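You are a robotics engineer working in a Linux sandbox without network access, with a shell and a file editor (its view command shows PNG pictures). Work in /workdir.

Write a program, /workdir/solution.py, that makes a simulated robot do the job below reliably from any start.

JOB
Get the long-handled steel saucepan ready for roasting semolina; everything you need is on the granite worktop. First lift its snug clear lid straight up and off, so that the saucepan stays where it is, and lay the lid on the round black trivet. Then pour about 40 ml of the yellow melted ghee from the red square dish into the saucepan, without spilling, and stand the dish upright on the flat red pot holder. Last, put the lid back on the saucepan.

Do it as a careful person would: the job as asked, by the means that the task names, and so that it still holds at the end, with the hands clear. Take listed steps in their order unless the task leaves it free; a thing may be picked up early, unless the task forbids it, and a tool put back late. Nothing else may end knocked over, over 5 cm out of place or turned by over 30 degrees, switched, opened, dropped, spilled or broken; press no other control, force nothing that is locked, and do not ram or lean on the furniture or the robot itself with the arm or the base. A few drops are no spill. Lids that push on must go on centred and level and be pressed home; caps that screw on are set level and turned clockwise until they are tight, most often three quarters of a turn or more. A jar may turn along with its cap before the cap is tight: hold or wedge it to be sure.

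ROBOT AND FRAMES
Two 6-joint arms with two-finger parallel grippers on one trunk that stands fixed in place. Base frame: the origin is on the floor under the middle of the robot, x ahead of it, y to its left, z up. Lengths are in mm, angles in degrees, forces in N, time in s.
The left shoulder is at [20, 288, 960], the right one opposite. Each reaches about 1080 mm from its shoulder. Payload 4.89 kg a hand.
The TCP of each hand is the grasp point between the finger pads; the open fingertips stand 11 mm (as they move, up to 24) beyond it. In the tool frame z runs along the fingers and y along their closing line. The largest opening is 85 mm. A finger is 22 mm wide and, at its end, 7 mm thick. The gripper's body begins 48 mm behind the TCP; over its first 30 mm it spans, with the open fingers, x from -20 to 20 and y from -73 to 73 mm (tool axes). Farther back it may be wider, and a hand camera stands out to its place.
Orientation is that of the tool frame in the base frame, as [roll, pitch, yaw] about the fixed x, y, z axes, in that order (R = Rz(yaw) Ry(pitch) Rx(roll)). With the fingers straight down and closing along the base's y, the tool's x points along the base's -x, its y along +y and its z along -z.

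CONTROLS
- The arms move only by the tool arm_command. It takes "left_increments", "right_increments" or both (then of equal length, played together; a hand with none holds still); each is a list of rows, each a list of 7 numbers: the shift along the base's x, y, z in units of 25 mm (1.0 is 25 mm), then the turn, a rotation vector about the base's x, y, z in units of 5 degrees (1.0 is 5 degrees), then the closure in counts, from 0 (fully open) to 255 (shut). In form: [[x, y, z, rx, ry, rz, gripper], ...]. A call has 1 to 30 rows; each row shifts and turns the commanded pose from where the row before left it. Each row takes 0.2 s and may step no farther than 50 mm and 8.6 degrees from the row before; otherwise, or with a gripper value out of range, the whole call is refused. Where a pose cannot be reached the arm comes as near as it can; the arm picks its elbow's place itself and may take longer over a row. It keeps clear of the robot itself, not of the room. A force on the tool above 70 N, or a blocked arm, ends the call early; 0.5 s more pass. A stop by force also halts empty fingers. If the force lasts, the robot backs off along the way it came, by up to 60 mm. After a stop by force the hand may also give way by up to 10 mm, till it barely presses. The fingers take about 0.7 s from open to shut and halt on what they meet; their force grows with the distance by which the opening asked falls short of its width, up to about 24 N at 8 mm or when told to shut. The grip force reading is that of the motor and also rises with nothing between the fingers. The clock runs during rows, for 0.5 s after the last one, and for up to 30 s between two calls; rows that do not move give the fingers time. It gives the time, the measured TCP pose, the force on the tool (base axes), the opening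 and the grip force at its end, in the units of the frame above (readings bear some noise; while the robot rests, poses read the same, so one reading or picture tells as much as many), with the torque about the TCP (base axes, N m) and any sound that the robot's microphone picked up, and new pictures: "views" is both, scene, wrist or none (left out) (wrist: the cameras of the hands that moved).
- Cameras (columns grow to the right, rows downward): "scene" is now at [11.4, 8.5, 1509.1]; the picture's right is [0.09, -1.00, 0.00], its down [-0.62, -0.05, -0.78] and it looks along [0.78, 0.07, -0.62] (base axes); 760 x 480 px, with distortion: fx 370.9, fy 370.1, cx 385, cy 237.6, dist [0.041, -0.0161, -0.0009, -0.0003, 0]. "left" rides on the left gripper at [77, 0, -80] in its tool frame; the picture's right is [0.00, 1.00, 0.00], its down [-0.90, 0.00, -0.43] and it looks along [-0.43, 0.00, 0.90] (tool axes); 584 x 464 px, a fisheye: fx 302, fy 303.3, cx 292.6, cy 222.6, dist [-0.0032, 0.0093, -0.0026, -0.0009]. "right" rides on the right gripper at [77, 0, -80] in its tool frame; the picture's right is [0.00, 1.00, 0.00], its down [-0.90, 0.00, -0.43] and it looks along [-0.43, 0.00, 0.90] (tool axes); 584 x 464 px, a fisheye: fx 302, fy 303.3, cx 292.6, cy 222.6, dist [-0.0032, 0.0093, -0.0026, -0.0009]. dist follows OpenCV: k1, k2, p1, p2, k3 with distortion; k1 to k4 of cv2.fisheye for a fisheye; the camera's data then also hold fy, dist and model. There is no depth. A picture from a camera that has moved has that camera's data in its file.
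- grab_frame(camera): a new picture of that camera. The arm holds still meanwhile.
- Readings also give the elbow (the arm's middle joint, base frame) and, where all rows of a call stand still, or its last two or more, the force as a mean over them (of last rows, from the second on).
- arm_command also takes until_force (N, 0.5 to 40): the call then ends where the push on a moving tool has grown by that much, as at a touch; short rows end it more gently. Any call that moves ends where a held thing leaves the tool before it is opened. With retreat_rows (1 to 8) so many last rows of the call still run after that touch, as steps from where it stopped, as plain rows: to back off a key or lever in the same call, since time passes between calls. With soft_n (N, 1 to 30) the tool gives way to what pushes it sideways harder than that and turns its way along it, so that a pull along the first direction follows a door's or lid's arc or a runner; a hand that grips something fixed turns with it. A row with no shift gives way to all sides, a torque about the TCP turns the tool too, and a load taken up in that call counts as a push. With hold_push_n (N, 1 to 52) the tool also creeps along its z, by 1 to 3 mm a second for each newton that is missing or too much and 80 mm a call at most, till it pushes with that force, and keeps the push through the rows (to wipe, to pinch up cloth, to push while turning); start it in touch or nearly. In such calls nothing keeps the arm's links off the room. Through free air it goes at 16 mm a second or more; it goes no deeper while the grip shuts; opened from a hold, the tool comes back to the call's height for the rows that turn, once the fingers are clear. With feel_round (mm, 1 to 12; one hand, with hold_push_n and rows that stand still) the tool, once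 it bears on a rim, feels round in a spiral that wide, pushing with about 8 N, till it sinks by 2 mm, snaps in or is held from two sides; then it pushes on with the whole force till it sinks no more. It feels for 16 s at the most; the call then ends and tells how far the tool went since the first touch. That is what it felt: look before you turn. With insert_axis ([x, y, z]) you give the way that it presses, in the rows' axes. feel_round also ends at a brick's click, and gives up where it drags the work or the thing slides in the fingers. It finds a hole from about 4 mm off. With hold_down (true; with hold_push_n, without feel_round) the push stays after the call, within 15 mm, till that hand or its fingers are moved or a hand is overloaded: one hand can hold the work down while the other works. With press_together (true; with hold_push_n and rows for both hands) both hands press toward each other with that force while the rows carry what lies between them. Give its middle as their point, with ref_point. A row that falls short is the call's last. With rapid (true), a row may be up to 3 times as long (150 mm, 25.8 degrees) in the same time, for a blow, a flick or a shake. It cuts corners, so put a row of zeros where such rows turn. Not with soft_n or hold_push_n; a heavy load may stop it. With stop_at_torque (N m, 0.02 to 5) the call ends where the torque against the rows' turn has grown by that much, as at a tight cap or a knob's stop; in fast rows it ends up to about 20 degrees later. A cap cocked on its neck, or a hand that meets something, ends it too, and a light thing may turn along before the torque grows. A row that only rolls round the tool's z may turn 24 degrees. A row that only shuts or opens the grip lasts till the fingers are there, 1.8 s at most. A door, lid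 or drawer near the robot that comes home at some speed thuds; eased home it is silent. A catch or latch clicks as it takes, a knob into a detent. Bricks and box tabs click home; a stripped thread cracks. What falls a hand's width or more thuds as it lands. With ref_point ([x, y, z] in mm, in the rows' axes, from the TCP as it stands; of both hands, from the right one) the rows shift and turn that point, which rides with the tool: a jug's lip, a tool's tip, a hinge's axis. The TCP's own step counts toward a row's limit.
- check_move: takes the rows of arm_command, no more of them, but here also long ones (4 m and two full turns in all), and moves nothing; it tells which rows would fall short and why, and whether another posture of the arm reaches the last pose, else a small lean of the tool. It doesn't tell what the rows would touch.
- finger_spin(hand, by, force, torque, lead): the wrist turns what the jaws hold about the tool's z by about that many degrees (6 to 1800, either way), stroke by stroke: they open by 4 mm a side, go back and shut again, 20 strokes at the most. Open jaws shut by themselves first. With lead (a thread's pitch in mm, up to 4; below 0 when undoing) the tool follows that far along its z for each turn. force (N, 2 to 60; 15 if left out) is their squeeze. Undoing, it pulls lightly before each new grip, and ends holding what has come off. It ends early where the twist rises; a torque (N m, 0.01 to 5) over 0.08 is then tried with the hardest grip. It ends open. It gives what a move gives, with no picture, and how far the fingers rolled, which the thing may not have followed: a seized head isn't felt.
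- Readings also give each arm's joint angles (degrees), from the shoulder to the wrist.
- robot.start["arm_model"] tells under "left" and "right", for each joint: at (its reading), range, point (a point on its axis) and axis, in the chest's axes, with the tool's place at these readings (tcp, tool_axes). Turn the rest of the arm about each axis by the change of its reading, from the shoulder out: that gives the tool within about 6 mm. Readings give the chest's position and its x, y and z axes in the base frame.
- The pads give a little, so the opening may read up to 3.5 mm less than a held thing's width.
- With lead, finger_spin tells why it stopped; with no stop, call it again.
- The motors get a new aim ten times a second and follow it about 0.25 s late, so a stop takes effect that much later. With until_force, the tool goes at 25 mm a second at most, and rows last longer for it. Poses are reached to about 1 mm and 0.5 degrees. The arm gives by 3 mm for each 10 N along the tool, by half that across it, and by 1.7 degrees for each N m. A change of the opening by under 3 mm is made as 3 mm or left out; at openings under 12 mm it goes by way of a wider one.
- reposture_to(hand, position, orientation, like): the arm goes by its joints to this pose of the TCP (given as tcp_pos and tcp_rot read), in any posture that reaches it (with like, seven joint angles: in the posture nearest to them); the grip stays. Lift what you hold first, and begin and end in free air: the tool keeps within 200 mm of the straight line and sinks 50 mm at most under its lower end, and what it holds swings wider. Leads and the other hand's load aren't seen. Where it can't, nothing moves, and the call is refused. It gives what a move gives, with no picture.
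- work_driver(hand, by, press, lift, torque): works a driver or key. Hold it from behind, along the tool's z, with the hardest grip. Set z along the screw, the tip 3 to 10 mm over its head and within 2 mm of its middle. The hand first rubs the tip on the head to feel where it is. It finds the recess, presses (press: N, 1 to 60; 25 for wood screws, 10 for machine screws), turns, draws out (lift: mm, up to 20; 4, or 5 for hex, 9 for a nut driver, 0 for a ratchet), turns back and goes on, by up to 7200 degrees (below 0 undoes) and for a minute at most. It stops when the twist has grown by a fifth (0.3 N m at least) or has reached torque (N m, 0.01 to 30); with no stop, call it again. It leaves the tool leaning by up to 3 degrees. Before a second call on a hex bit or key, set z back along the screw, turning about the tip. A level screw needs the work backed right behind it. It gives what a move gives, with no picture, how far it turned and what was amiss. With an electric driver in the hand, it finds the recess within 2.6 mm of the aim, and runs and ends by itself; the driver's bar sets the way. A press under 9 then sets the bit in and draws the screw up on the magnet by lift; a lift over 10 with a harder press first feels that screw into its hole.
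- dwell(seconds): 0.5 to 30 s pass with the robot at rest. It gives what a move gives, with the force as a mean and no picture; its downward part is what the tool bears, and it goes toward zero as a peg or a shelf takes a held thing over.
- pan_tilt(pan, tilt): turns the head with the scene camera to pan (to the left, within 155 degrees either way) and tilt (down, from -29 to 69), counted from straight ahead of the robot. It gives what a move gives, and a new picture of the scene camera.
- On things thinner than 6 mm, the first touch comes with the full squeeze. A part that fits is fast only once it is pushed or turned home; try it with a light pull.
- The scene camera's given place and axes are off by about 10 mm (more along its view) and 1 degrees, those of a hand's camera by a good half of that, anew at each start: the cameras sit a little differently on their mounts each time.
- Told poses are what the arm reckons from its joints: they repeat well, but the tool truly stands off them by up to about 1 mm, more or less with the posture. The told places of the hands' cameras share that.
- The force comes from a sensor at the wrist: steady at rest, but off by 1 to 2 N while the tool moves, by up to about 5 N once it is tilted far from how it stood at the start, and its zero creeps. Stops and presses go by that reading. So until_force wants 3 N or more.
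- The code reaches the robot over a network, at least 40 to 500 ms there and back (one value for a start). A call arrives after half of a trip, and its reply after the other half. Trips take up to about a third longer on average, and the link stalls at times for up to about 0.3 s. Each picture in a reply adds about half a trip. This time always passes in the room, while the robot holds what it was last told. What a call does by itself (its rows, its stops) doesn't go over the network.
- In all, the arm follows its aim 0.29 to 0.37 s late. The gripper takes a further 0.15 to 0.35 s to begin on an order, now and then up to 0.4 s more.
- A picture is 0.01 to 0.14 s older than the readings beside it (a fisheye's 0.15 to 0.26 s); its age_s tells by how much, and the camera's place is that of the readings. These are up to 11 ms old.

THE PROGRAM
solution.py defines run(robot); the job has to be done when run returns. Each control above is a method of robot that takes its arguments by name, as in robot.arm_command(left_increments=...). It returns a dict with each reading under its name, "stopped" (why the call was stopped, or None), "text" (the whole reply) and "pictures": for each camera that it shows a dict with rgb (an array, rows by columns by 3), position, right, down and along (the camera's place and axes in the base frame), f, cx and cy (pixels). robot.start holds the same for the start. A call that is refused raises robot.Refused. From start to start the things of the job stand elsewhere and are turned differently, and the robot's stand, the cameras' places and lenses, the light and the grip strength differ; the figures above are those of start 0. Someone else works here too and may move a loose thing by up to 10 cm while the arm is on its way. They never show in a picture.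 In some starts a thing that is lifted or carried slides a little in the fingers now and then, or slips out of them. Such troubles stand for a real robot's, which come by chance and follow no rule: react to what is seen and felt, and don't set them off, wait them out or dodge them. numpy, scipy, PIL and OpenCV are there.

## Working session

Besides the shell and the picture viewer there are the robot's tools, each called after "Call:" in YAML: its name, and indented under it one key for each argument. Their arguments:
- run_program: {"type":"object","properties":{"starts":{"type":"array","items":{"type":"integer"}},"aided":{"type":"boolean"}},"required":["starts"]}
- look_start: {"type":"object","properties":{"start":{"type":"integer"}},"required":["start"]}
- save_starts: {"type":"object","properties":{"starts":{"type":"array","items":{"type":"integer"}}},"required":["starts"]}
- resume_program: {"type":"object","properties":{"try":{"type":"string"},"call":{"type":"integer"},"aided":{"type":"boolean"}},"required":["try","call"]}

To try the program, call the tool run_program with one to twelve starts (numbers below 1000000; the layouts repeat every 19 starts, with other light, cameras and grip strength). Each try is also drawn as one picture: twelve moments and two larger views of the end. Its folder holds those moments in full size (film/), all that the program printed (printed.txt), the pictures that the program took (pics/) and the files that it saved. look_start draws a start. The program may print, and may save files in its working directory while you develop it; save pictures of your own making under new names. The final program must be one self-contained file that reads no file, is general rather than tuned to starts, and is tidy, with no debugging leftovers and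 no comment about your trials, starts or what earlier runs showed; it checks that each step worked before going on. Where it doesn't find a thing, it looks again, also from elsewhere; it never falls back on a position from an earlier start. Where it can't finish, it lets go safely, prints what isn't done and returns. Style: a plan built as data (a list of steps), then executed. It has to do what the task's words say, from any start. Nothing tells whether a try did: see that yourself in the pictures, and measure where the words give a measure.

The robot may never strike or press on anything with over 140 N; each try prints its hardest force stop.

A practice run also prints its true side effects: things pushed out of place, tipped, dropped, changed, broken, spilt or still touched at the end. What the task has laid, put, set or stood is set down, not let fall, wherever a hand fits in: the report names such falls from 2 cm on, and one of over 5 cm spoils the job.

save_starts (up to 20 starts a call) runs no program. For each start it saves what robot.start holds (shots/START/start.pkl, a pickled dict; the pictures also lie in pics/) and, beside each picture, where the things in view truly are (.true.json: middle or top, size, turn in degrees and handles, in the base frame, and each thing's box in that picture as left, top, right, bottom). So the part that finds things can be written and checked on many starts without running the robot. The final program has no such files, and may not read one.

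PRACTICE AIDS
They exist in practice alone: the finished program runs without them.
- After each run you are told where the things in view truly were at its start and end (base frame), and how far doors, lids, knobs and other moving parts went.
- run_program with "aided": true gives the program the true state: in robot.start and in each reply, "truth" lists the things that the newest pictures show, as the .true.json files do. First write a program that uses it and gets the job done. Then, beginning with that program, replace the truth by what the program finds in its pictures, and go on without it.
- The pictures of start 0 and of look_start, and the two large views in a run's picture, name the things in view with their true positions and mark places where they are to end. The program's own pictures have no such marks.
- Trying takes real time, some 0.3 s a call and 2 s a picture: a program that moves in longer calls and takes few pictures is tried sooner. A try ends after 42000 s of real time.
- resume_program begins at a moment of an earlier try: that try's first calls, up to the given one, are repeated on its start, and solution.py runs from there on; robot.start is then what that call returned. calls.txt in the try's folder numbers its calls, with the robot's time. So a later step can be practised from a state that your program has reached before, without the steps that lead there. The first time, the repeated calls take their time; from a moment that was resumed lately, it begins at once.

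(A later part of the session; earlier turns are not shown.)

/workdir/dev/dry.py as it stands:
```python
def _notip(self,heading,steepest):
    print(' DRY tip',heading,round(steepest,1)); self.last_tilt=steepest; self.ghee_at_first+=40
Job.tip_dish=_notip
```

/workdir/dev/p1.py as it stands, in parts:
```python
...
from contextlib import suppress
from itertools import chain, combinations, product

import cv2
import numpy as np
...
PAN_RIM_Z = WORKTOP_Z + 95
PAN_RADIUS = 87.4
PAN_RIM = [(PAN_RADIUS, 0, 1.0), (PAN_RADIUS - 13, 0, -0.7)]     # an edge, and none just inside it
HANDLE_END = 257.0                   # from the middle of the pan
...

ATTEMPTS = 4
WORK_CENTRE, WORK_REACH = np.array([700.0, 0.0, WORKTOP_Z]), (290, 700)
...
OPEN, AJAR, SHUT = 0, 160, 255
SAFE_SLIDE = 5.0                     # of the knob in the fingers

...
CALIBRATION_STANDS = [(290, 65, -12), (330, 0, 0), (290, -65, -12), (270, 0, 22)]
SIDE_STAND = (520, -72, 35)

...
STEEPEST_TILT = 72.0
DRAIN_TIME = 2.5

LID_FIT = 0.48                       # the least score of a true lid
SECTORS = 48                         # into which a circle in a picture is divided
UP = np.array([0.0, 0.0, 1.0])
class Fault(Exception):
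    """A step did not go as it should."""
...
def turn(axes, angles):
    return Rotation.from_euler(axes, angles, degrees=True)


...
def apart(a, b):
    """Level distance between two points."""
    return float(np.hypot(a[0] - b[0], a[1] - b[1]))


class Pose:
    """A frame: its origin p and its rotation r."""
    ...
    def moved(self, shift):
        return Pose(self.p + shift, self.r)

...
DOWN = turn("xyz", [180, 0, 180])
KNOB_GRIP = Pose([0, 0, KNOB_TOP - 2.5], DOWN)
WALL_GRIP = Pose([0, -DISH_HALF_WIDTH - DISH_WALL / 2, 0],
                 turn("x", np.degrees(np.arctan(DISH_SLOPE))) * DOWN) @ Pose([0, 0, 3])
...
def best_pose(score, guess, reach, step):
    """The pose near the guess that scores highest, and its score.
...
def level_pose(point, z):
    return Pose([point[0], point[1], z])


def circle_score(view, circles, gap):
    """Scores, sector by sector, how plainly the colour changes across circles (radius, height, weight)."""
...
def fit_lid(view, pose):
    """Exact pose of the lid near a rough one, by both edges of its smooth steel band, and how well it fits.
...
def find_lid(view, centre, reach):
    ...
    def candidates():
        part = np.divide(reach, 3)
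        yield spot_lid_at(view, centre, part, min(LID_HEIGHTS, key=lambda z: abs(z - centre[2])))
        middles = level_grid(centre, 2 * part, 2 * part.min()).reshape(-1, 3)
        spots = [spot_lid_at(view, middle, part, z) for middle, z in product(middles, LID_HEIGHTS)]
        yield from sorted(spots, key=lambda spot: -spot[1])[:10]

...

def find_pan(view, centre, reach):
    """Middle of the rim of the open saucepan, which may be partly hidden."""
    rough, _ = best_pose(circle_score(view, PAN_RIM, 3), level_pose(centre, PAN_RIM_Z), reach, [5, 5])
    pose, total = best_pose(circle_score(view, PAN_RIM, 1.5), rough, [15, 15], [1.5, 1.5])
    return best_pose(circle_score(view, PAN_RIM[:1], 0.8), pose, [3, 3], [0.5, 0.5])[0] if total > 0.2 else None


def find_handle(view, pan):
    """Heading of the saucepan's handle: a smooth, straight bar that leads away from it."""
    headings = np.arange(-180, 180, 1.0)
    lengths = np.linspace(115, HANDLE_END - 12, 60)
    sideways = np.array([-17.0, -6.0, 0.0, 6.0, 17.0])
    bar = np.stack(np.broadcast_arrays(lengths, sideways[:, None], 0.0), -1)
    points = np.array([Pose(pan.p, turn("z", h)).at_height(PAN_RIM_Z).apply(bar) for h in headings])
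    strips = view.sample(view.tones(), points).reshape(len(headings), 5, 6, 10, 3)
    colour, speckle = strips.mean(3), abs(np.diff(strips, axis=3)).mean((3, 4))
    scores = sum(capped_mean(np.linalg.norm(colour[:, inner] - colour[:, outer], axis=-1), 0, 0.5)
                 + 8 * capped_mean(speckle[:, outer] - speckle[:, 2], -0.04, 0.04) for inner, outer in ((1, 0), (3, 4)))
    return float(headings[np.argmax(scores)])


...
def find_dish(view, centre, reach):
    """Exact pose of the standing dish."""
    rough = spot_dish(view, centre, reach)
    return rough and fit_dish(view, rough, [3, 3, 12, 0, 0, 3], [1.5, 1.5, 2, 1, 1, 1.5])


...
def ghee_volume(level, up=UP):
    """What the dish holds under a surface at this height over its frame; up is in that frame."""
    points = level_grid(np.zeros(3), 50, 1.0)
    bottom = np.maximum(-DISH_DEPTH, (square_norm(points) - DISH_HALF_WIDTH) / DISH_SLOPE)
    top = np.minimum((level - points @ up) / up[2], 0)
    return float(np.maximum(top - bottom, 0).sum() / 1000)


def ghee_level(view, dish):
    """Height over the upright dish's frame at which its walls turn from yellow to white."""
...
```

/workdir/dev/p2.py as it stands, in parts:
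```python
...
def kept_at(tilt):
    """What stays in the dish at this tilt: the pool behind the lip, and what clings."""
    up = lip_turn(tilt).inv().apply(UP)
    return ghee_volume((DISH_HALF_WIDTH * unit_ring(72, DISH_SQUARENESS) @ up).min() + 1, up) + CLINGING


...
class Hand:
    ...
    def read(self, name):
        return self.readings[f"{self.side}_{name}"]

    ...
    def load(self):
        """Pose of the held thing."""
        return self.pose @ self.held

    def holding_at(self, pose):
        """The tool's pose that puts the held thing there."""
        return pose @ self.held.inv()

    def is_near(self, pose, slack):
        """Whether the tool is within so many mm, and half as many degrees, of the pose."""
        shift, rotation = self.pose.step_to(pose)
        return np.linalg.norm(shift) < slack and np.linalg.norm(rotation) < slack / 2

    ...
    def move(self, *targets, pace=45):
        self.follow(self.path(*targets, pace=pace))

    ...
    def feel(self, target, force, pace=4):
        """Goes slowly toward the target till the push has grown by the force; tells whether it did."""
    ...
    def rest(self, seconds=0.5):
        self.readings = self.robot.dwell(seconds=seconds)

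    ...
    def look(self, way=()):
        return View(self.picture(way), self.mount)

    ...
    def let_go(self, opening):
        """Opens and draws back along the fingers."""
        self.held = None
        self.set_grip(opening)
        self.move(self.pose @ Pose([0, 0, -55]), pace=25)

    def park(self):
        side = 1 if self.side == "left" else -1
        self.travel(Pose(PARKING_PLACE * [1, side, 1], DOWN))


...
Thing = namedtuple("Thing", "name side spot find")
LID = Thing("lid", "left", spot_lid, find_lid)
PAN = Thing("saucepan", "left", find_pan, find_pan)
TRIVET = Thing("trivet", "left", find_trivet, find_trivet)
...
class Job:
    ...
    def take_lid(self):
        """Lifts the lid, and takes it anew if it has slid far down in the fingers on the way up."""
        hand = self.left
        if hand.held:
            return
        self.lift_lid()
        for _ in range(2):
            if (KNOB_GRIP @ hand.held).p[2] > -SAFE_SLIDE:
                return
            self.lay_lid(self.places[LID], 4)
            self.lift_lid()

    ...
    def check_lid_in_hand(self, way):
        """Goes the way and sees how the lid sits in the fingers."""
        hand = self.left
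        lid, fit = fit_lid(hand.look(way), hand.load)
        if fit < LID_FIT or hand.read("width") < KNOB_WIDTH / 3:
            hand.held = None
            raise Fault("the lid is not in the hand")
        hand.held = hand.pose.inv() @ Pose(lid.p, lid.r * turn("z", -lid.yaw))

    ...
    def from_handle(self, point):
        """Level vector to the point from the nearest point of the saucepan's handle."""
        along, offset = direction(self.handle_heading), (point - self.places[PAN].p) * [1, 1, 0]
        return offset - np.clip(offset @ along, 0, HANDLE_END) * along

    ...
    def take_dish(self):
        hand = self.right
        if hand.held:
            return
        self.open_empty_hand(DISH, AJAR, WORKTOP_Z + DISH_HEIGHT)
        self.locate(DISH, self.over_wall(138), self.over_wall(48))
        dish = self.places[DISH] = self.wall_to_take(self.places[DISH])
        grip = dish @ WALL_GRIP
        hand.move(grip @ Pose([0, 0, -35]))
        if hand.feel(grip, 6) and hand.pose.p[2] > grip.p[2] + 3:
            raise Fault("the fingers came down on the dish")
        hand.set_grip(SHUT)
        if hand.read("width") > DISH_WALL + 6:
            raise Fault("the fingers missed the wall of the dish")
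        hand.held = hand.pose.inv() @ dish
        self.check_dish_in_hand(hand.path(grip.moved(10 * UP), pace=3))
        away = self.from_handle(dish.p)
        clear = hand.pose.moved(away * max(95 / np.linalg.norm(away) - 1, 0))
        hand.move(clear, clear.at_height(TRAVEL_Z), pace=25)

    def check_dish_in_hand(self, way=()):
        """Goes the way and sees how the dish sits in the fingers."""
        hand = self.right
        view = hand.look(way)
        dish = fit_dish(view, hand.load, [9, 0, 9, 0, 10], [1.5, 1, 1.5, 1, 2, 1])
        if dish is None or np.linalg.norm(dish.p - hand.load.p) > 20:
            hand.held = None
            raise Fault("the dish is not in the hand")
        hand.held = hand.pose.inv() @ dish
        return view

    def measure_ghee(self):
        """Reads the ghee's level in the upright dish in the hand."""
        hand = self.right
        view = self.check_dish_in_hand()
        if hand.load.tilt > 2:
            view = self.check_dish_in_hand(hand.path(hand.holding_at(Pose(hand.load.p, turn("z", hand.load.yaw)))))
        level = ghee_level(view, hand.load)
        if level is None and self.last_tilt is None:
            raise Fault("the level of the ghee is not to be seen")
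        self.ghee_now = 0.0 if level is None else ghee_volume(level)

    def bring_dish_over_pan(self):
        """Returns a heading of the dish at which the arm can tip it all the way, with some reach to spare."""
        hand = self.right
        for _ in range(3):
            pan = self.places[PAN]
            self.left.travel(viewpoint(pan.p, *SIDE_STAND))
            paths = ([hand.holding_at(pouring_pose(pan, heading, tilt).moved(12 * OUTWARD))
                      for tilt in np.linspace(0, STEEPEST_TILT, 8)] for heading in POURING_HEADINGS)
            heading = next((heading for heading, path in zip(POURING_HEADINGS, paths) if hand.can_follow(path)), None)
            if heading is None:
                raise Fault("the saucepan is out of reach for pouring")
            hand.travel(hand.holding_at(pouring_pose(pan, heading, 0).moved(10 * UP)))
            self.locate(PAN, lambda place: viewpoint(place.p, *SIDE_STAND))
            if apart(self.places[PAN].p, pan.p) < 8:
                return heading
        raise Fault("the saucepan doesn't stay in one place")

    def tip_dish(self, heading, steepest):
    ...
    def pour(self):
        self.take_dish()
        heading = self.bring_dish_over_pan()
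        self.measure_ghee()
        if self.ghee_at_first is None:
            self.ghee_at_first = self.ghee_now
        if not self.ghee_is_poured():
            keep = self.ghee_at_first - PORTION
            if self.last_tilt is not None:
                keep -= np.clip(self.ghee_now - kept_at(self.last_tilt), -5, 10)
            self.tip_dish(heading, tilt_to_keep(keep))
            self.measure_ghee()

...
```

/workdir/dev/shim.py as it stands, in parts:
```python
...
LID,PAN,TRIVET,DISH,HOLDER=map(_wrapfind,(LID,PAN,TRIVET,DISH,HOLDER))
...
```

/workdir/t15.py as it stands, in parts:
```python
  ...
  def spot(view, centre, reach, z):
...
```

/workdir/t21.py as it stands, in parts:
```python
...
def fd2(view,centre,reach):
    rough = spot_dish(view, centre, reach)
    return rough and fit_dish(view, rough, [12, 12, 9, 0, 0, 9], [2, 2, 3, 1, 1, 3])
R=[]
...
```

```bash
cd /workdir; cp dev/p1.py dev/p1_014.py; cp dev/p2.py dev/p2_014.py; python - <<'EOF'
import re
p1=open('dev/p1.py').read(); p2=open('dev/p2.py').read()
def rep(s,a,b):
    assert s.count(a)==1,(a,s.count(a))
    return s.replace(a,b)
p1=rep(p1,"(PAN_RADIUS - 13, 0, -0.7)]     #","(PAN_RADIUS - 13, 0, -0.35)]    #")
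p1=rep(p1,"ATTEMPTS = 4","ATTEMPTS = 6")
p1=rep(p1,"SAFE_SLIDE = 5.0                     # of the knob in the fingers","SAFE_SLIDE = 5.0                     # of a thing in the fingers")
p1=rep(p1,"KNOB_TOP - 2.5]","KNOB_TOP - 2]")
p1=rep(p1,"DRAIN_TIME = 2.5\n","DRAIN_TIME = 2.5\nSETTLING_TIME = 2.5\n")
a=p1.index("def find_pan("); b=p1.index("def find_handle(")
p1=p1[:a]+'''def spot_pan(view, centre, reach, step=5):
    """Rough middle of the rim of the open saucepan, which may be partly hidden."""
    pose, total = best_pose(circle_score(view, PAN_RIM, step / 2), level_pose(centre, PAN_RIM_Z), reach, [step, step])
    return pose if total > 0.3 else None


def find_pan(view, centre, reach):
    """Exact middle of the rim of the open saucepan."""
    rough = spot_pan(view, centre, reach, 2)
    return rough and best_pose(circle_score(view, PAN_RIM[:1], 0.8), rough, [4, 4], [0.5, 0.5])[0]


'''+p1[b:]
p1=rep(p1,"[3, 3, 12, 0, 0, 3], [1.5, 1.5, 2, 1, 1, 1.5])","[12, 12, 9, 0, 0, 9], [2, 2, 3, 1, 1, 3])")
p2=rep(p2,'PAN = Thing("saucepan", "left", find_pan, find_pan)','PAN = Thing("saucepan", "left", spot_pan, find_pan)')
open('dev/p1.py','w').write(p1); open('dev/p2.py','w').write(p2)
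EOF
cat dev/data.py; cat dev/pm.py; cat dev/sum.py
```

```text
import pickle,glob,json,numpy as np
np.set_printoptions(suppress=True,linewidth=170,precision=1)
def load(run,i):
    if isinstance(run,str) and '.' in run: a,b=run.split('.'); r=f'/workdir/runs/{int(a):03d}_start{b}'
    else: r=glob.glob(f'/workdir/runs/{int(run):03d}_*')[0]
    p=pickle.load(open(glob.glob(f'{r}/f{i:03d}_*.pkl')[0],'rb'))
    return list(p['pictures'].values())[0] if 'pictures' in p else p
def shot(s):
    d=pickle.load(open(f'/workdir/shots/{s}/start.pkl','rb')); th={}
    for c in ['left','right','scene']:
        for t in json.load(open(f'/workdir/shots/{s}/pics/000_{c}.true.json'))['things']: th[t['name']]=t
    return d,th
def finds(name,runs='0[1-9][1-9]'):
    import re,os
    for d in sorted(glob.glob(f'/workdir/runs/{runs}_*')):
        f=d+'/log.txt' if os.path.exists(d+'/log.txt') else d+'/printed.txt'
        key=f"{int(d.split('/')[-1][:3])}.{d.split('start')[1]}"
        for l in open(f):
            m=re.match(rf' {name} pic (\d+)',l)
            if m: yield key,int(m.group(1))
def tr(p,n): return next((t for t in p['truth'] or [] if t['name']==n),None)
import sys,glob,pickle
sys.path.insert(0,'/workdir/dev')
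from data import load
from PIL import Image, ImageDraw
# pm.py out cols scale run.start:idx ...
ims=[Image.fromarray(load(a.split(':')[0],int(a.split(':')[1]))['rgb']) for a in sys.argv[4:]]
cols=int(sys.argv[2]);scale=float(sys.argv[3])
w=min(i.size[0] for i in ims);h=min(i.size[1] for i in ims)
M=Image.new('RGB',(w*cols,h*((len(ims)+cols-1)//cols)))
for k,i in enumerate(ims):
    if i.size[0]!=w: i=i.resize((w,int(i.size[1]*w/i.size[0])))
    ImageDraw.Draw(i).text((40,4),sys.argv[4+k],fill=(0,255,0)); M.paste(i,(w*(k%cols),h*(k//cols)))
if scale!=1: M=M.resize((int(M.size[0]*scale),int(M.size[1]*scale)),Image.LANCZOS)
M.save(sys.argv[1])
import sys,glob,re,os
# sum.py RUN : condensed events
for d in sorted(glob.glob(f'/workdir/runs/{int(sys.argv[1]):03d}_*'),key=lambda d:int(d.split('start')[1])):
    f=d+'/log.txt' if os.path.exists(d+'/log.txt') else d+'/printed.txt'
    print('==',d.split('/')[-1]); errs={}; first=set()
    for l in open(f):
        l=l.rstrip()
        if l.startswith(' find'):
            m=re.search(r'find (.*) pic (\d+) .*err (\[.*?\]|None) (\[.*\])',l); e=m.group(3)
            big=e=='None' or max(abs(float(x)) for x in e[1:-1].split())>{'trivet':8,'pot holder':12}.get(m.group(1),2.5)
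            if big: print('  ',l[:150])
        elif l.startswith(' held'):
            m=re.search(r'(\[.*?\]) (\[.*?\]) tilt.*err (\[.*?\]|False)',l); v=[abs(float(x)) for g in (1,2) for x in m.group(g)[1:-1].split()]
            e=0 if m.group(3)=='False' else max(abs(float(x)) for x in m.group(3)[1:-1].split())
            if max(v)>2.5 or e>2.5: print('  ',l[:150])
        elif re.match(r' +\d+\.\d [lr] ',l):
            if ('stopped' in l and 'changed by as much' not in l) or 'sound' in l or 'heard' in l: print('  ',l[:220])
        elif l.startswith(('STEP',' mounts')): pass
        else: print('  ',l[:200])
```

```bash
cd /workdir; python - <<'EOF'
p1=open('dev/p1.py').read(); p2=open('dev/p2.py').read()
def rep(s,a,b):
    assert s.count(a)==1,(a,s.count(a))
    return s.replace(a,b)
p1=rep(p1,"SIDE_STAND = (520, -72, 35)","SIDE_STAND = (380, -60, 20)")
p2=rep(p2,'''    def is_near(self, pose, slack):''','''    def has_slid(self, grip):
        """Whether the held thing hangs much lower in the fingers than this grip had it."""
        return (grip @ self.held).p[2] < -SAFE_SLIDE

    def is_near(self, pose, slack):''')
p2=rep(p2,'''            if (KNOB_GRIP @ hand.held).p[2] > -SAFE_SLIDE:
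''','''            if not hand.has_slid(KNOB_GRIP):
''')
p2=rep(p2,'''        lid, fit = fit_lid(hand.look(way), hand.load)
''','''        view = hand.look(way)
        lid, fit = max((fit_lid(view, hand.load.moved(-slide * UP)) for slide in (0, SAFE_SLIDE)), key=itemgetter(1))
''')
p1=rep(p1,"from itertools import chain, combinations, product\n","from itertools import chain, combinations, product\nfrom operator import itemgetter\n")
p1=rep(p1,"yield from sorted(spots, key=lambda spot: -spot[1])[:10]","yield from sorted(spots, key=itemgetter(1), reverse=True)[:10]")
p2=rep(p2,'''        away = self.from_handle(dish.p)
''','''        if hand.has_slid(WALL_GRIP):
            hand.feel(grip, 4)
            hand.let_go(AJAR)
            raise Fault("the dish slid in the fingers")
        away = self.from_handle(dish.p)
''')
a=p2.index("    def measure_ghee("); b=p2.index("    def bring_dish_over_pan(")
p2=p2[:a]+'''    def measure_ghee(self):
        """Holds the dish upright and reads the ghee's level once it is calm."""
        hand = self.right
        for _ in range(3):
            hand.move(hand.holding_at(Pose(hand.load.p, turn("z", hand.load.yaw))))
            hand.rest(SETTLING_TIME)
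            view = self.check_dish_in_hand()
            level = ghee_level(view, hand.load)
            if level is not None and hand.load.tilt < 2:
                self.ghee_now = ghee_volume(level)
                return
        raise Fault("the level of the ghee is not to be seen")

'''+p2[b:]
p2=rep(p2,'''            if apart(self.places[PAN].p, pan.p) < 8:
                return heading
''','''            if apart(self.places[PAN].p, pan.p) < 8:
                self.left.park()
                return heading
''')
p2=rep(p2,"keep -= np.clip(self.ghee_now - kept_at(self.last_tilt), -5, 10)","keep -= np.clip((self.ghee_now - kept_at(self.last_tilt)) / 2, -3, 8)")
open('dev/p1.py','w').write(p1); open('dev/p2.py','w').write(p2)
EOF
cat dev/p1.py dev/p2.py dev/shim.py dev/dry.py > solution.py; python -c "import ast;ast.parse(open('solution.py').read())"; grep -h "GHEE" runs/014_*/log.txt | cut -c1-100
```

```text
 GHEE 87.3 first None tilt None F [-0.03, 0.52, -2.61] T [-0.23, 0.03, 0.0] t 129.8 real 182
 GHEE 45.6 first 87.30204024750832 tilt 50.7129156408842 F [0.29, 0.44, -2.68] T [-0.18, 0.08, 0.01]
 GHEE 86.9 first None tilt None F [0.43, 0.78, -2.56] T [-0.26, 0.05, 0.02] t 132.8 real 176
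 GHEE 49.7 first 86.8665730914222 tilt 50.94147274281559 F [0.61, 0.77, -2.15] T [-0.23, 0.12, 0.03]
 GHEE 82.3 first None tilt None F [-0.14, 0.02, -2.31] T [-0.18, 0.01, 0.01] t 138.1 real 172
 GHEE 41.3 first 82.3270385973677 tilt 53.52302941212492 F [0.36, 0.21, -1.86] T [-0.2, 0.08, 0.03] 
 GHEE 89.5 first None tilt None F [0.49, 0.08, -1.97] T [-0.22, 0.06, 0.01] t 135.2 real 178
 GHEE 53.5 first 89.51347359393618 tilt 49.60372411437715 F [0.79, 0.52, -2.66] T [-0.18, 0.16, 0.01
 GHEE 87.3 first None tilt None F [0.55, 0.5, -2.96] T [-0.27, 0.12, 0.03] t 118.6 real 165
 GHEE 34.2 first 87.2647658803658 tilt 50.73197983343818 F [0.45, 0.29, -3.19] T [-0.12, 0.07, 0.01]
 GHEE 86.2 first None tilt None F [0.01, -0.18, -3.3] T [-0.11, 0.06, 0.02] t 165.3 real 231
 GHEE 52.7 first 86.15797737148947 tilt 51.31742279279464 F [-0.22, -0.3, -2.85] T [-0.09, -0.07, 0.
 GHEE 53.3 first 86.15797737148947 tilt 51.31742279279464 F [0.01, -0.1, -3.38] T [-0.09, -0.05, -0.
 GHEE 41.4 first 86.15797737148947 tilt 55.74517830420872 F [0.05, -0.37, -2.6] T [-0.1, 0.05, 0.02]
 GHEE 75.4 first None tilt None F [0.2, -0.25, -2.77] T [-0.12, 0.04, 0.01] t 114.3 real 151
 GHEE 39.0 first 75.41961610054018 tilt 58.484328530719736 F [0.4, -0.16, -2.55] T [-0.09, 0.08, 0.0
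 GHEE 89.8 first None tilt None F [0.13, -0.49, -2.84] T [-0.11, 0.04, 0.0] t 118.9 real 155
 GHEE 56.1 first 89.81095158996614 tilt 49.46106933969622 F [0.12, 0.25, -2.64] T [-0.19, 0.04, -0.0
 GHEE 56.1 first 89.81095158996614 tilt 49.46106933969622 F [0.09, 0.39, -2.47] T [-0.23, 0.01, -0.0
 GHEE 41.2 first 89.81095158996614 tilt 52.80524545500354 F [0.57, 0.76, -2.36] T [-0.28, 0.13, 0.02
 GHEE 80.1 first None tilt None F [0.49, 0.08, -2.77] T [-0.13, 0.08, 0.03] t 117.4 real 155
 GHEE 0.0 first 80.11262822028768 tilt 54.96962730760904 F [-0.59, -0.21, -2.16] T [-0.08, -0.07, -0
 GHEE 85.7 first None tilt None F [-0.23, 0.1, -3.05] T [-0.15, 0.01, -0.01] t 126.3 real 160
 GHEE 38.5 first 85.70469699602437 tilt 51.56724035050481 F [-0.09, 0.27, -2.51] T [-0.14, 0.02, -0.
 GHEE 79.4 first None tilt None F [-0.17, -0.16, -2.49] T [-0.09, 0.04, -0.01] t 149.9 real 278
 GHEE 39.5 first 79.35332001154242 tilt 55.491255057466816 F [0.09, 0.09, -1.91] T [-0.14, 0.03, 0.0
 GHEE 80.4 first None tilt None F [-0.01, -0.1, -2.34] T [-0.16, 0.01, 0.02] t 127.0 real 165
 GHEE 40.7 first 80.40220767763242 tilt 54.77868658341467 F [0.2, -0.27, -2.57] T [-0.07, 0.05, 0.02
```

Call:
run_program:
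  starts: [200,201,202,203,204,205,206,207,208,209,210,211]
  aided: true

```text
start 200: the program ran to its end; ended at 230 s after 83 calls; force stops 0; side effects: none; picture: runs/015_start200/film.png
truly, at the start (base frame, mm): saucepan lid middle [587.0, 2.0, 1015.0], turned 96.0 degrees; trivet middle [681.0, 562.0, 909.0], turned 108.0 degrees; red square dish middle [518.0, -237.0, 926.0], turned -20.0 degrees; saucepan middle [578.0, 85.0, 949.0], turned 96.0 degrees; pot holder middle [600.0, -486.0, 906.0], turned 174.0 degrees
truly, at the end (base frame, mm): saucepan lid middle [586.0, 2.0, 1016.0], turned 96.0 degrees; trivet middle [681.0, 562.0, 909.0], turned 107.0 degrees; red square dish middle [601.0, -472.0, 937.0], turned -1.0 degrees; saucepan middle [578.0, 85.0, 949.0], turned 96.0 degrees; pot holder middle [600.0, -486.0, 906.0], turned 174.0 degrees; simmer burner knob middle [788.0, -631.0, 928.0], turned to 0.0 degrees (shut 0.0, open 170.0); small blue bowl middle [800.0, 380.0, 926.0], turned -90.0 degrees
truly, parts that move: simmer burner knob turns from 0 (shut) to 170 (open) degrees: 0 at the start, 0 to 0 on the way, 0 at the end; top baking unit drawer slides from 0 (shut) to 475 (open) mm: 0 at the start, 0 to 0 on the way, 0 at the end; second baking unit drawer slides from 0 (shut) to 475 (open) mm: 0 at the start, 0 to 0 on the way, 0 at the end; power burner knob turns from 0 (shut) to 170 (open) degrees: 0 at the start, 0 to 0 on the way, 0 at the end
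Done, with 39 ml of ghee poured.

start 201: the program ran to its end; ended at 199 s after 83 calls; force stops 0; side effects: none; picture: runs/015_start201/film.png
truly, at the start (base frame, mm): saucepan lid middle [650.0, 100.0, 1015.0], turned -90.0 degrees; trivet middle [759.0, 592.0, 909.0], turned 51.0 degrees; red square dish middle [621.0, -243.0, 926.0], turned 4.0 degrees; saucepan middle [650.0, 17.0, 949.0], turned -90.0 degrees; pot holder middle [695.0, -449.0, 906.0], turned -61.0 degrees
truly, at the end (base frame, mm): saucepan lid middle [650.0, 100.0, 1015.0], turned -90.0 degrees; trivet middle [759.0, 592.0, 909.0], turned 51.0 degrees; red square dish middle [686.0, -454.0, 937.0], turned 0.0 degrees; saucepan middle [650.0, 17.0, 949.0], turned -90.0 degrees; pot holder middle [695.0, -449.0, 906.0], turned -61.0 degrees
truly, parts that move: top baking unit drawer slides from 0 (shut) to 475 (open) mm: 0 at the start, 0 to 0 on the way, 0 at the end; simmer burner knob turns from 0 (shut) to 170 (open) degrees: 0 at the start, 0 to 0 on the way, 0 at the end; second baking unit drawer slides from 0 (shut) to 475 (open) mm: 0 at the start, 0 to 0 on the way, 0 at the end; power burner knob turns from 0 (shut) to 170 (open) degrees: 0 at the start, 0 to 0 on the way, 0 at the end
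Done, with 39 ml of ghee poured.

start 202: the program ran to its end; ended at 219 s after 83 calls; force stops 0; side effects: none; picture: runs/015_start202/film.png
truly, at the start (base frame, mm): saucepan lid middle [697.0, 90.0, 1015.0], turned 103.0 degrees; trivet middle [663.0, 521.0, 909.0], turned 134.0 degrees; red square dish middle [657.0, -107.0, 926.0], turned -23.0 degrees; saucepan middle [679.0, 171.0, 949.0], turned 103.0 degrees; pot holder middle [653.0, -327.0, 906.0], turned -32.0 degrees
truly, at the end (base frame, mm): saucepan lid middle [697.0, 90.0, 1015.0], turned 102.0 degrees; trivet middle [663.0, 521.0, 909.0], turned 134.0 degrees; red square dish middle [646.0, -334.0, 937.0], turned 0.0 degrees; saucepan middle [679.0, 171.0, 949.0], turned 103.0 degrees; pot holder middle [653.0, -327.0, 906.0], turned -32.0 degrees
truly, parts that move: top baking unit drawer slides from 0 (shut) to 475 (open) mm: 0 at the start, 0 to 0 on the way, 0 at the end; simmer burner knob turns from 0 (shut) to 170 (open) degrees: 0 at the start, 0 to 0 on the way, 0 at the end; second baking unit drawer slides from 0 (shut) to 475 (open) mm: 0 at the start, 0 to 0 on the way, 0 at the end
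Done, with 40 ml of ghee poured.

start 203: the program ran to its end; ended at 194 s after 83 calls; force stops 0; side effects: none; picture: runs/015_start203/film.png
truly, at the start (base frame, mm): saucepan lid middle [600.0, 100.0, 1015.0], turned -90.0 degrees; trivet middle [623.0, 614.0, 909.0], turned 30.0 degrees; red square dish middle [536.0, -238.0, 926.0], turned 109.0 degrees; saucepan middle [600.0, 17.0, 949.0], turned -90.0 degrees; pot holder middle [668.0, -475.0, 906.0], turned 19.0 degrees; small white bowl middle [800.0, 240.0, 926.0], turned -90.0 degrees; small blue bowl middle [800.0, 380.0, 926.0], turned -90.0 degrees
truly, at the end (base frame, mm): saucepan lid middle [600.0, 99.0, 1015.0], turned -90.0 degrees; trivet middle [623.0, 614.0, 909.0], turned 30.0 degrees; red square dish middle [670.0, -488.0, 937.0], turned 90.0 degrees; saucepan middle [600.0, 17.0, 949.0], turned -90.0 degrees; pot holder middle [668.0, -475.0, 906.0], turned 20.0 degrees; simmer burner knob middle [788.0, -631.0, 928.0], turned to 0.0 degrees (shut 0.0, open 170.0); small blue bowl middle [800.0, 380.0, 926.0], turned -90.0 degrees
truly, parts that move: simmer burner knob turns from 0 (shut) to 170 (open) degrees: 0 at the start, 0 to 0 on the way, 0 at the end; top baking unit drawer slides from 0 (shut) to 475 (open) mm: 0 at the start, 0 to 0 on the way, 0 at the end; second baking unit drawer slides from 0 (shut) to 475 (open) mm: 0 at the start, 0 to 0 on the way, 0 at the end; power burner knob turns from 0 (shut) to 170 (open) degrees: 0 at the start, 0 to 0 on the way, 0 at the end
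Done, with 40 ml of ghee poured.

start 204: the program ran to its end; ended at 192 s after 83 calls; force stops 0; side effects: none; picture: runs/015_start204/film.png
truly, at the start (base frame, mm): saucepan lid middle [562.0, 183.0, 1015.0], turned -89.0 degrees; trivet middle [646.0, 402.0, 909.0], turned 91.0 degrees; red square dish middle [609.0, -185.0, 926.0], turned -138.0 degrees; saucepan middle [564.0, 100.0, 949.0], turned -89.0 degrees; pot holder middle [682.0, -401.0, 906.0], turned -89.0 degrees
truly, at the end (base frame, mm): saucepan lid middle [560.0, 182.0, 1016.0], turned -86.0 degrees; trivet middle [646.0, 402.0, 909.0], turned 91.0 degrees; red square dish middle [669.0, -401.0, 937.0], turned -180.0 degrees; saucepan middle [564.0, 100.0, 949.0], turned -89.0 degrees; pot holder middle [682.0, -401.0, 906.0], turned -89.0 degrees
truly, parts that move: top baking unit drawer slides from 0 (shut) to 475 (open) mm: 0 at the start, 0 to 0 on the way, 0 at the end; simmer burner knob turns from 0 (shut) to 170 (open) degrees: 0 at the start, 0 to 0 on the way, 0 at the end; second baking unit drawer slides from 0 (shut) to 475 (open) mm: 0 at the start, 0 to 0 on the way, 0 at the end; power burner knob turns from 0 (shut) to 170 (open) degrees: 0 at the start, 0 to 0 on the way, 0 at the end
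Done, with 39 ml of ghee poured.

start 205: the program ran to its end; ended at 235 s after 96 calls; force stops 0; side effects: none; picture: runs/015_start205/film.png
truly, at the start (base frame, mm): saucepan lid middle [700.0, 50.0, 1015.0], turned -90.0 degrees; trivet middle [716.0, 542.0, 909.0], turned 99.0 degrees; red square dish middle [661.0, -297.0, 926.0], turned -93.0 degrees; saucepan middle [700.0, -33.0, 949.0], turned -90.0 degrees; pot holder middle [790.0, -528.0, 906.0], turned 82.0 degrees
truly, at the end (base frame, mm): saucepan lid middle [700.0, 51.0, 1015.0], turned -91.0 degrees; trivet middle [716.0, 542.0, 909.0], turned 99.0 degrees; red square dish middle [800.0, -531.0, 937.0], turned -90.0 degrees; saucepan middle [700.0, -33.0, 949.0], turned -90.0 degrees; pot holder middle [790.0, -528.0, 906.0], turned 82.0 degrees
truly, parts that move: top baking unit drawer slides from 0 (shut) to 475 (open) mm: 0 at the start, 0 to 0 on the way, 0 at the end; simmer burner knob turns from 0 (shut) to 170 (open) degrees: 0 at the start, 0 to 0 on the way, 0 at the end; second baking unit drawer slides from 0 (shut) to 475 (open) mm: 0 at the start, 0 to 0 on the way, 0 at the end; power burner knob turns from 0 (shut) to 170 (open) degrees: 0 at the start, 0 to 0 on the way, 0 at the end
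put the lid back on the saucepan: the left hand stopped short: stopped in row 6 (left hand): the held thing left the tool; the commanded pose is now the measured one
Done, with 40 ml of ghee poured.

start 206: the program ran to its end; ended at 218 s after 98 calls; force stops 0; side effects: none; picture: runs/015_start206/film.png
truly, at the start (base frame, mm): saucepan lid middle [664.0, 10.0, 1015.0], turned 98.0 degrees; trivet middle [598.0, 477.0, 909.0], turned -73.0 degrees; red square dish middle [656.0, -185.0, 926.0], turned -84.0 degrees; saucepan middle [652.0, 92.0, 949.0], turned 98.0 degrees; pot holder middle [610.0, -434.0, 906.0], turned -107.0 degrees
truly, at the end (base frame, mm): saucepan lid middle [664.0, 11.0, 1015.0], turned 99.0 degrees; trivet middle [598.0, 477.0, 909.0], turned -73.0 degrees; red square dish middle [598.0, -431.0, 937.0], turned -90.0 degrees; saucepan middle [652.0, 92.0, 949.0], turned 98.0 degrees; pot holder middle [610.0, -434.0, 906.0], turned -107.0 degrees
truly, parts that move: top baking unit drawer slides from 0 (shut) to 475 (open) mm: 0 at the start, 0 to 0 on the way, 0 at the end; simmer burner knob turns from 0 (shut) to 170 (open) degrees: 0 at the start, 0 to 0 on the way, 0 at the end; second baking unit drawer slides from 0 (shut) to 475 (open) mm: 0 at the start, 0 to 0 on the way, 0 at the end; power burner knob turns from 0 (shut) to 170 (open) degrees: 0 at the start, 0 to 0 on the way, 0 at the end
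put the lid back on the saucepan: the left hand stopped short: stopped in row 5 (left hand): the held thing left the tool; the commanded pose is now the measured one
Done, with 39 ml of ghee poured.

start 207: the program ran to its end; ended at 210 s after 83 calls; force stops 0; side effects: none; picture: runs/015_start207/film.png
truly, at the start (base frame, mm): saucepan lid middle [698.0, 131.0, 1015.0], turned -97.0 degrees; trivet middle [828.0, 582.0, 909.0], turned 167.0 degrees; red square dish middle [719.0, -223.0, 926.0], turned -130.0 degrees; saucepan middle [688.0, 48.0, 949.0], turned -97.0 degrees; pot holder middle [848.0, -458.0, 906.0], turned -67.0 degrees
truly, at the end (base frame, mm): saucepan lid middle [699.0, 131.0, 1015.0], turned -97.0 degrees; trivet middle [828.0, 582.0, 909.0], turned 167.0 degrees; red square dish middle [838.0, -461.0, 937.0], turned -90.0 degrees; saucepan middle [688.0, 48.0, 949.0], turned -97.0 degrees; pot holder middle [848.0, -459.0, 906.0], turned -66.0 degrees
truly, parts that move: top baking unit drawer slides from 0 (shut) to 475 (open) mm: 0 at the start, 0 to 0 on the way, 0 at the end; simmer burner knob turns from 0 (shut) to 170 (open) degrees: 0 at the start, 0 to 0 on the way, 0 at the end; second baking unit drawer slides from 0 (shut) to 475 (open) mm: 0 at the start, 0 to 0 on the way, 0 at the end; power burner knob turns from 0 (shut) to 170 (open) degrees: 0 at the start, 0 to 0 on the way, 0 at the end
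Done, with 40 ml of ghee poured.

start 208: the program ran to its end; ended at 206 s after 83 calls; force stops 0; side effects: none; picture: runs/015_start208/film.png
truly, at the start (base frame, mm): saucepan lid middle [700.0, 100.0, 1015.0], turned -90.0 degrees; trivet middle [687.0, 507.0, 909.0], turned 114.0 degrees; red square dish middle [699.0, -241.0, 926.0], turned -179.0 degrees; saucepan middle [700.0, 17.0, 949.0], turned -90.0 degrees; pot holder middle [837.0, -493.0, 906.0], turned 92.0 degrees
truly, at the end (base frame, mm): saucepan lid middle [700.0, 101.0, 1015.0], turned -90.0 degrees; trivet middle [687.0, 507.0, 909.0], turned 114.0 degrees; red square dish middle [847.0, -492.0, 937.0], turned -180.0 degrees; saucepan middle [700.0, 17.0, 949.0], turned -90.0 degrees; pot holder middle [837.0, -492.0, 906.0], turned 92.0 degrees
truly, parts that move: top baking unit drawer slides from 0 (shut) to 475 (open) mm: 0 at the start, 0 to 0 on the way, 0 at the end; simmer burner knob turns from 0 (shut) to 170 (open) degrees: 0 at the start, 0 to 0 on the way, 0 at the end; second baking unit drawer slides from 0 (shut) to 475 (open) mm: 0 at the start, 0 to 0 on the way, 0 at the end; power burner knob turns from 0 (shut) to 170 (open) degrees: 0 at the start, 0 to 0 on the way, 0 at the end
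Done, with 39 ml of ghee poured.

start 209: the program ran to its end; ended at 198 s after 83 calls; force stops 0; side effects: none; picture: runs/015_start209/film.png
truly, at the start (base frame, mm): saucepan lid middle [650.0, 100.0, 1015.0], turned -90.0 degrees; trivet middle [582.0, 545.0, 909.0], turned 79.0 degrees; red square dish middle [577.0, -387.0, 926.0], turned 157.0 degrees; saucepan middle [650.0, 17.0, 949.0], turned -90.0 degrees; pot holder middle [792.0, -469.0, 906.0], turned -7.0 degrees
truly, at the end (base frame, mm): saucepan lid middle [650.0, 99.0, 1015.0], turned -90.0 degrees; trivet middle [582.0, 545.0, 909.0], turned 79.0 degrees; red square dish middle [789.0, -480.0, 937.0], turned -180.0 degrees; saucepan middle [650.0, 17.0, 949.0], turned -90.0 degrees; pot holder middle [792.0, -469.0, 906.0], turned -7.0 degrees
truly, parts that move: top baking unit drawer slides from 0 (shut) to 475 (open) mm: 0 at the start, 0 to 0 on the way, 0 at the end; simmer burner knob turns from 0 (shut) to 170 (open) degrees: 0 at the start, 0 to 0 on the way, 0 at the end; second baking unit drawer slides from 0 (shut) to 475 (open) mm: 0 at the start, 0 to 0 on the way, 0 at the end; power burner knob turns from 0 (shut) to 170 (open) degrees: 0 at the start, 0 to 0 on the way, 0 at the end
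Done, with 40 ml of ghee poured.

start 210: the program ran to its end; ended at 198 s after 73 calls; force stops 0; side effects: saucepan lid was dropped, not set down; saucepan lid was let fall 12 cm into its place; picture: runs/015_start210/film.png
truly, at the start (base frame, mm): saucepan lid middle [657.0, 266.0, 1015.0], turned -103.0 degrees; trivet middle [718.0, 561.0, 909.0], turned -175.0 degrees; red square dish middle [649.0, -296.0, 926.0], turned 103.0 degrees; saucepan middle [638.0, 185.0, 949.0], turned -103.0 degrees; pot holder middle [764.0, -493.0, 906.0], turned 10.0 degrees
truly, at the end (base frame, mm): saucepan lid middle [789.0, -162.0, 931.0], turned -69.0 degrees; trivet middle [718.0, 561.0, 909.0], turned -175.0 degrees; red square dish middle [649.0, -296.0, 926.0], turned 103.0 degrees; saucepan middle [638.0, 185.0, 949.0], turned -103.0 degrees; pot holder middle [764.0, -493.0, 906.0], turned 10.0 degrees
truly, parts that move: top baking unit drawer slides from 0 (shut) to 475 (open) mm: 0 at the start, 0 to 0 on the way, 0 at the end; simmer burner knob turns from 0 (shut) to 170 (open) degrees: 0 at the start, 0 to 0 on the way, 0 at the end
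lay the lid on the trivet: the left hand stopped short: out of reach
lay the lid on the trivet: the left hand stopped short: out of reach
lay the lid on the trivet: the left hand stopped short: out of reach
lay the lid on the trivet: the left hand stopped short: out of reach
lay the lid on the trivet: the left hand stopped short: out of reach
lay the lid on the trivet: the left hand stopped short: stopped in row 16 (left hand): the held thing left the tool; the commanded pose is now the measured one
Not done: lay the lid on the trivet; pour 40 ml of ghee into the saucepan; stand the dish on the pot holder; put the lid back on the saucepan; take the hands clear

start 211: the program ran to its end; ended at 191 s after 83 calls; force stops 0; side effects: none; picture: runs/015_start211/film.png
truly, at the start (base frame, mm): saucepan lid middle [700.0, 100.0, 1015.0], turned -90.0 degrees; trivet middle [668.0, 360.0, 909.0], turned -173.0 degrees; red square dish middle [657.0, -245.0, 926.0], turned 94.0 degrees; saucepan middle [700.0, 17.0, 949.0], turned -90.0 degrees; pot holder middle [684.0, -488.0, 906.0], turned 25.0 degrees
truly, at the end (base frame, mm): saucepan lid middle [700.0, 101.0, 1015.0], turned -90.0 degrees; trivet middle [668.0, 360.0, 909.0], turned -173.0 degrees; red square dish middle [688.0, -498.0, 937.0], turned 91.0 degrees; saucepan middle [700.0, 17.0, 949.0], turned -90.0 degrees; pot holder middle [684.0, -488.0, 906.0], turned 25.0 degrees
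truly, parts that move: top baking unit drawer slides from 0 (shut) to 475 (open) mm: 0 at the start, 0 to 0 on the way, 0 at the end; simmer burner knob turns from 0 (shut) to 170 (open) degrees: 0 at the start, 0 to 0 on the way, 0 at the end; second baking unit drawer slides from 0 (shut) to 475 (open) mm: 0 at the start, 0 to 0 on the way, 0 at the end; power burner knob turns from 0 (shut) to 170 (open) degrees: 0 at the start, 0 to 0 on the way, 0 at the end
Done, with 40 ml of ghee poured.
```

```bash
cd /workdir; cut -c1-230 runs/015_start210/log.txt | sed -n 1,150p
```

```text
STEP find the things on the worktop 0.0
    2.2 l 7 [480.2, 520.4, 1200.4] [-179.8, 0.0, -180.0] F [0.1, -0.7, -0.1] w 85.1  
    5.5 r 12 [480.5, -520.4, 1199.9] [-179.9, -0.1, 179.9] F [0.1, 0.0, -0.1] w 85.1  
STEP calibrate the hand cameras 12.2
    15.8 l 13 [647.6, 346.0, 1142.0] [179.9, -11.8, -115.2] F [-0.1, -0.1, 0.0] w 85.1  
    19.5 l 13 [604.5, 330.1, 1179.9] [-180.0, -0.2, -179.5] F [0.0, -0.6, -0.4] w 85.1  
    23.1 l 13 [646.9, 313.4, 1143.2] [179.9, -12.0, 115.0] F [-0.6, 0.4, 0.1] w 85.1  
    26.9 l 14 [562.0, 330.1, 1105.3] [180.0, 21.8, 179.7] F [0.5, -0.7, 0.0] w 85.1  
    29.5 l 8 [479.3, 520.2, 1200.0] [-179.9, 0.1, 179.8] F [-0.6, -0.6, -0.3] w 85.1  
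    34.6 r 13 [647.5, -312.8, 1143.7] [180.0, -11.8, -115.0] F [0.3, -0.2, 0.4] w 85.1  
    38.2 r 13 [604.7, -329.7, 1179.7] [179.8, -0.2, 179.9] F [0.1, 0.3, 0.1] w 85.1  
    41.9 r 13 [647.4, -347.3, 1142.6] [-180.0, -12.0, 115.1] F [-1.1, 0.6, 0.2] w 85.1  
    45.7 r 14 [560.9, -329.8, 1105.5] [179.9, 22.2, 179.7] F [0.8, -0.3, 0.0] w 85.1  
    48.3 r 8 [479.2, -520.5, 1200.5] [-179.8, -0.1, -179.8] F [0.2, 0.3, 0.2] w 85.1  
 mounts [1.49, -0.15, 7.15, -0.19, -0.27, 0.0] [3.08, 5.26, 5.16, 0.62, 0.79, -0.09]
STEP gauge the hand cameras 48.3
    52.9 l 11 [638.0, 279.9, 1137.1] [-179.9, 0.1, -179.7] F [0.6, -0.3, 0.2] w 85.1  
 find lid pic 12 (array([657.3, 265.2, 994.6]), 0.0, 0.3) err [ 0.3 -0.8] [1.39, 0.63] cpu 0.47
    56.2 l 9 [479.5, 519.9, 1199.9] [-180.0, 0.1, 179.8] F [-0.1, -0.2, 0.2] w 85.1  
    59.1 r 10 [659.4, -352.7, 1088.2] [169.1, 0.1, -164.8] F [-0.3, 0.0, 0.4] w 85.1  
 find dish pic 13 (array([ 648.1, -297.2,  953.1]), 12.9, 0.1) err [-0.9 -1.2] [1.0, 0.28, 0.3] cpu 0.41
    62.1 r 8 [480.0, -520.0, 1199.2] [179.8, 0.1, -179.8] F [0.7, 0.0, -0.1] w 85.1  
 mounts [1.49, -0.15, 4.55, -0.19, -0.27, 0.0] [3.08, 5.26, 6.62, 0.62, 0.79, -0.09]
STEP lay the lid on the trivet 62.1
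    65.2 l 11 [657.5, 264.9, 1154.9] [179.5, -0.3, -179.7] F [-0.5, 0.1, -0.1] w 85.1  
 find lid pic 14 (array([655.6, 265.7, 996.3]), -0.0, 0.3) err [-1.4 -0.3] [1.43, 0.61] cpu 0.51
    67.9 l 6 [655.8, 266.0, 1071.7] [179.5, 0.1, 179.8] F [0.1, -0.3, 0.0] w 85.1  
 find lid pic 15 (array([656.3, 265.5, 997.2]), 0.0, 0.3) err [-0.7 -0.5] [1.21, 0.7] cpu 0.33
    69.5 l 1 [656.4, 265.0, 1066.6] [180.0, 0.1, 179.8] F [-0.1, -0.6, 0.0] w 85.1  
    71.9 l 7 [656.4, 265.1, 1042.1] [-180.0, -0.4, -179.7] F [0.2, 0.0, 0.2] w 85.1 8 
    75.2 l 1 [656.4, 265.2, 1042.4] [179.9, -0.4, -179.7] F [-0.6, 0.2, 1.0] w 40.3  
    77.9 l 9 [656.5, 265.4, 1058.4] [179.6, 0.0, 179.8] F [-0.4, -0.4, -3.3] w 40.3  
    80.6 l 3 [656.6, 265.3, 1081.6] [179.6, -0.1, -179.7] F [-0.4, -0.7, -2.8] w 40.3  
 held left pic 16 [-0.7 -0.2  0.1] [-0.1 -0.6 -0.3] tilt 0.6 err [-1.4  0.3 -0. ] 0.64
    84.6 l 11 [677.5, 567.5, 1093.0] [-179.9, -0.6, -179.8] F [0.4, -0.2, -2.8] w 40.3  
 find trivet pic 17 None err None [0.47] cpu 0.08
    88.3 l 3 [676.6, 568.7, 1093.1] [-179.9, -0.6, -179.8] F [0.3, -0.1, -2.9] w 40.3  
 find trivet pic 19 None err None [0.47] cpu 0.08
    92.2 l 3 [679.4, 567.7, 1093.1] [179.4, -0.4, -179.8] F [-0.4, -0.3, -2.8] w 40.3  
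 find trivet pic 21 None err None [0.49] cpu 0.07
    98.8 l 30 [781.2, -3.7, 1092.3] [-179.8, -0.3, -179.7] F [0.3, 0.0, -2.8] w 40.3  
lay the lid on the trivet: the left hand stopped short: out of reach
    103.1 l 17 [677.0, 567.9, 1091.7] [179.8, -0.6, -179.8] F [-0.1, -0.4, -3.0] w 40.3  
 find trivet pic 23 None err None [0.47] cpu 0.07
    107.0 l 3 [678.1, 567.7, 1092.9] [179.8, -0.6, -179.8] F [-0.7, -0.1, -2.9] w 40.3  
 find trivet pic 25 None err None [0.49] cpu 0.07
    110.8 l 3 [680.8, 563.5, 1092.7] [179.8, -0.6, -179.3] F [-0.1, 0.0, -3.1] w 40.3  
 find trivet pic 27 None err None [0.49] cpu 0.09
    117.4 l 30 [780.8, -2.6, 1092.5] [-179.8, -0.4, -179.7] F [0.0, -0.2, -2.7] w 40.3  
lay the lid on the trivet: the left hand stopped short: out of reach
    121.7 l 17 [678.7, 568.4, 1092.5] [179.8, -0.6, -179.7] F [0.1, -0.8, -2.8] w 40.3  
 find trivet pic 29 None err None [0.48] cpu 0.09
    125.6 l 3 [676.7, 567.2, 1092.5] [179.8, -0.5, -179.7] F [-0.1, -0.3, -3.1] w 40.3  
 find trivet pic 31 None err None [0.47] cpu 0.09
    129.5 l 3 [682.5, 566.6, 1093.5] [179.8, -0.5, -179.8] F [-0.1, -0.3, -3.0] w 40.3  
 find trivet pic 33 None err None [0.47] cpu 0.08
    136.1 l 30 [781.8, -1.7, 1092.6] [-179.9, -0.3, -179.7] F [0.0, -0.5, -2.5] w 40.3  
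lay the lid on the trivet: the left hand stopped short: out of reach
    140.4 l 17 [678.6, 568.7, 1092.7] [-179.8, -0.6, -179.7] F [-0.3, -0.7, -2.7] w 40.0  
 find trivet pic 35 None err None [0.42] cpu 0.1
    144.2 l 3 [676.8, 567.5, 1092.8] [179.7, -0.6, -179.7] F [0.4, -0.4, -3.2] w 40.0  
 find trivet pic 37 None err None [0.43] cpu 0.08
    148.1 l 3 [679.7, 566.9, 1092.8] [-179.9, -0.4, -179.7] F [0.1, -0.1, -3.2] w 40.0  
 find trivet pic 39 None err None [0.4] cpu 0.08
    154.8 l 30 [781.1, -1.6, 1092.5] [-180.0, -0.3, -179.7] F [-0.4, 0.1, -2.6] w 39.2  
lay the lid on the trivet: the left hand stopped short: out of reach
    159.1 l 17 [678.5, 568.2, 1092.0] [-180.0, -0.4, -179.7] F [0.1, -0.7, -3.4] w 38.1  
 find trivet pic 41 None err None [0.46] cpu 0.07
    162.9 l 3 [676.5, 567.0, 1093.2] [-180.0, -0.9, -179.7] F [-0.2, 0.0, -3.4] w 38.1  
 find trivet pic 43 None err None [0.47] cpu 0.08
    166.8 l 3 [681.9, 566.5, 1093.0] [179.7, -0.4, -179.7] F [0.0, -0.1, -3.0] w 38.1  
 find trivet pic 45 None err None [0.47] cpu 0.07
    173.5 l 30 [783.6, 3.1, 1092.6] [-180.0, -0.4, -179.7] F [-0.2, -0.3, -2.7] w 38.1  
lay the lid on the trivet: the left hand stopped short: out of reach
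    177.8 l 17 [677.9, 567.6, 1092.3] [-180.0, -0.4, -179.7] F [-0.2, -0.7, -3.2] w 37.7  
 find trivet pic 47 None err None [0.46] cpu 0.09
    181.7 l 3 [676.9, 567.5, 1093.3] [-180.0, -0.4, -179.7] F [0.1, -0.3, -2.8] w 37.7  
 find trivet pic 49 None err None [0.47] cpu 0.08
    185.5 l 3 [679.9, 566.0, 1092.6] [179.6, -0.9, -179.7] F [0.1, 0.1, -3.1] w 37.7  
 find trivet pic 51 None err None [0.46] cpu 0.08
    192.2 l 30 [780.8, -0.6, 1091.9] [179.7, -0.4, -179.6] F [0.3, -0.2, -0.8] w 0.0  stopped in row 16 (left hand): the held thing left the tool; the commanded 
lay the lid on the trivet: the left hand stopped short: stopped in row 16 (left hand): the held thing left the tool; the commanded pose is now the measured one
 handle -105.0 -103.0
    193.3 r 1 [479.6, -519.9, 1200.4] [179.9, 0.1, -179.7] F [0.5, 0.1, 0.1] w 85.1  
    197.4 l 16 [479.6, 520.3, 1199.3] [180.0, -0.1, 179.9] F [-0.3, -0.1, 0.2] w 0.0  
Not done: lay the lid on the trivet; pour 40 ml of ghee into the saucepan; stand the dish on the pot holder; put the lid back on the saucepan; take the hands clear
```

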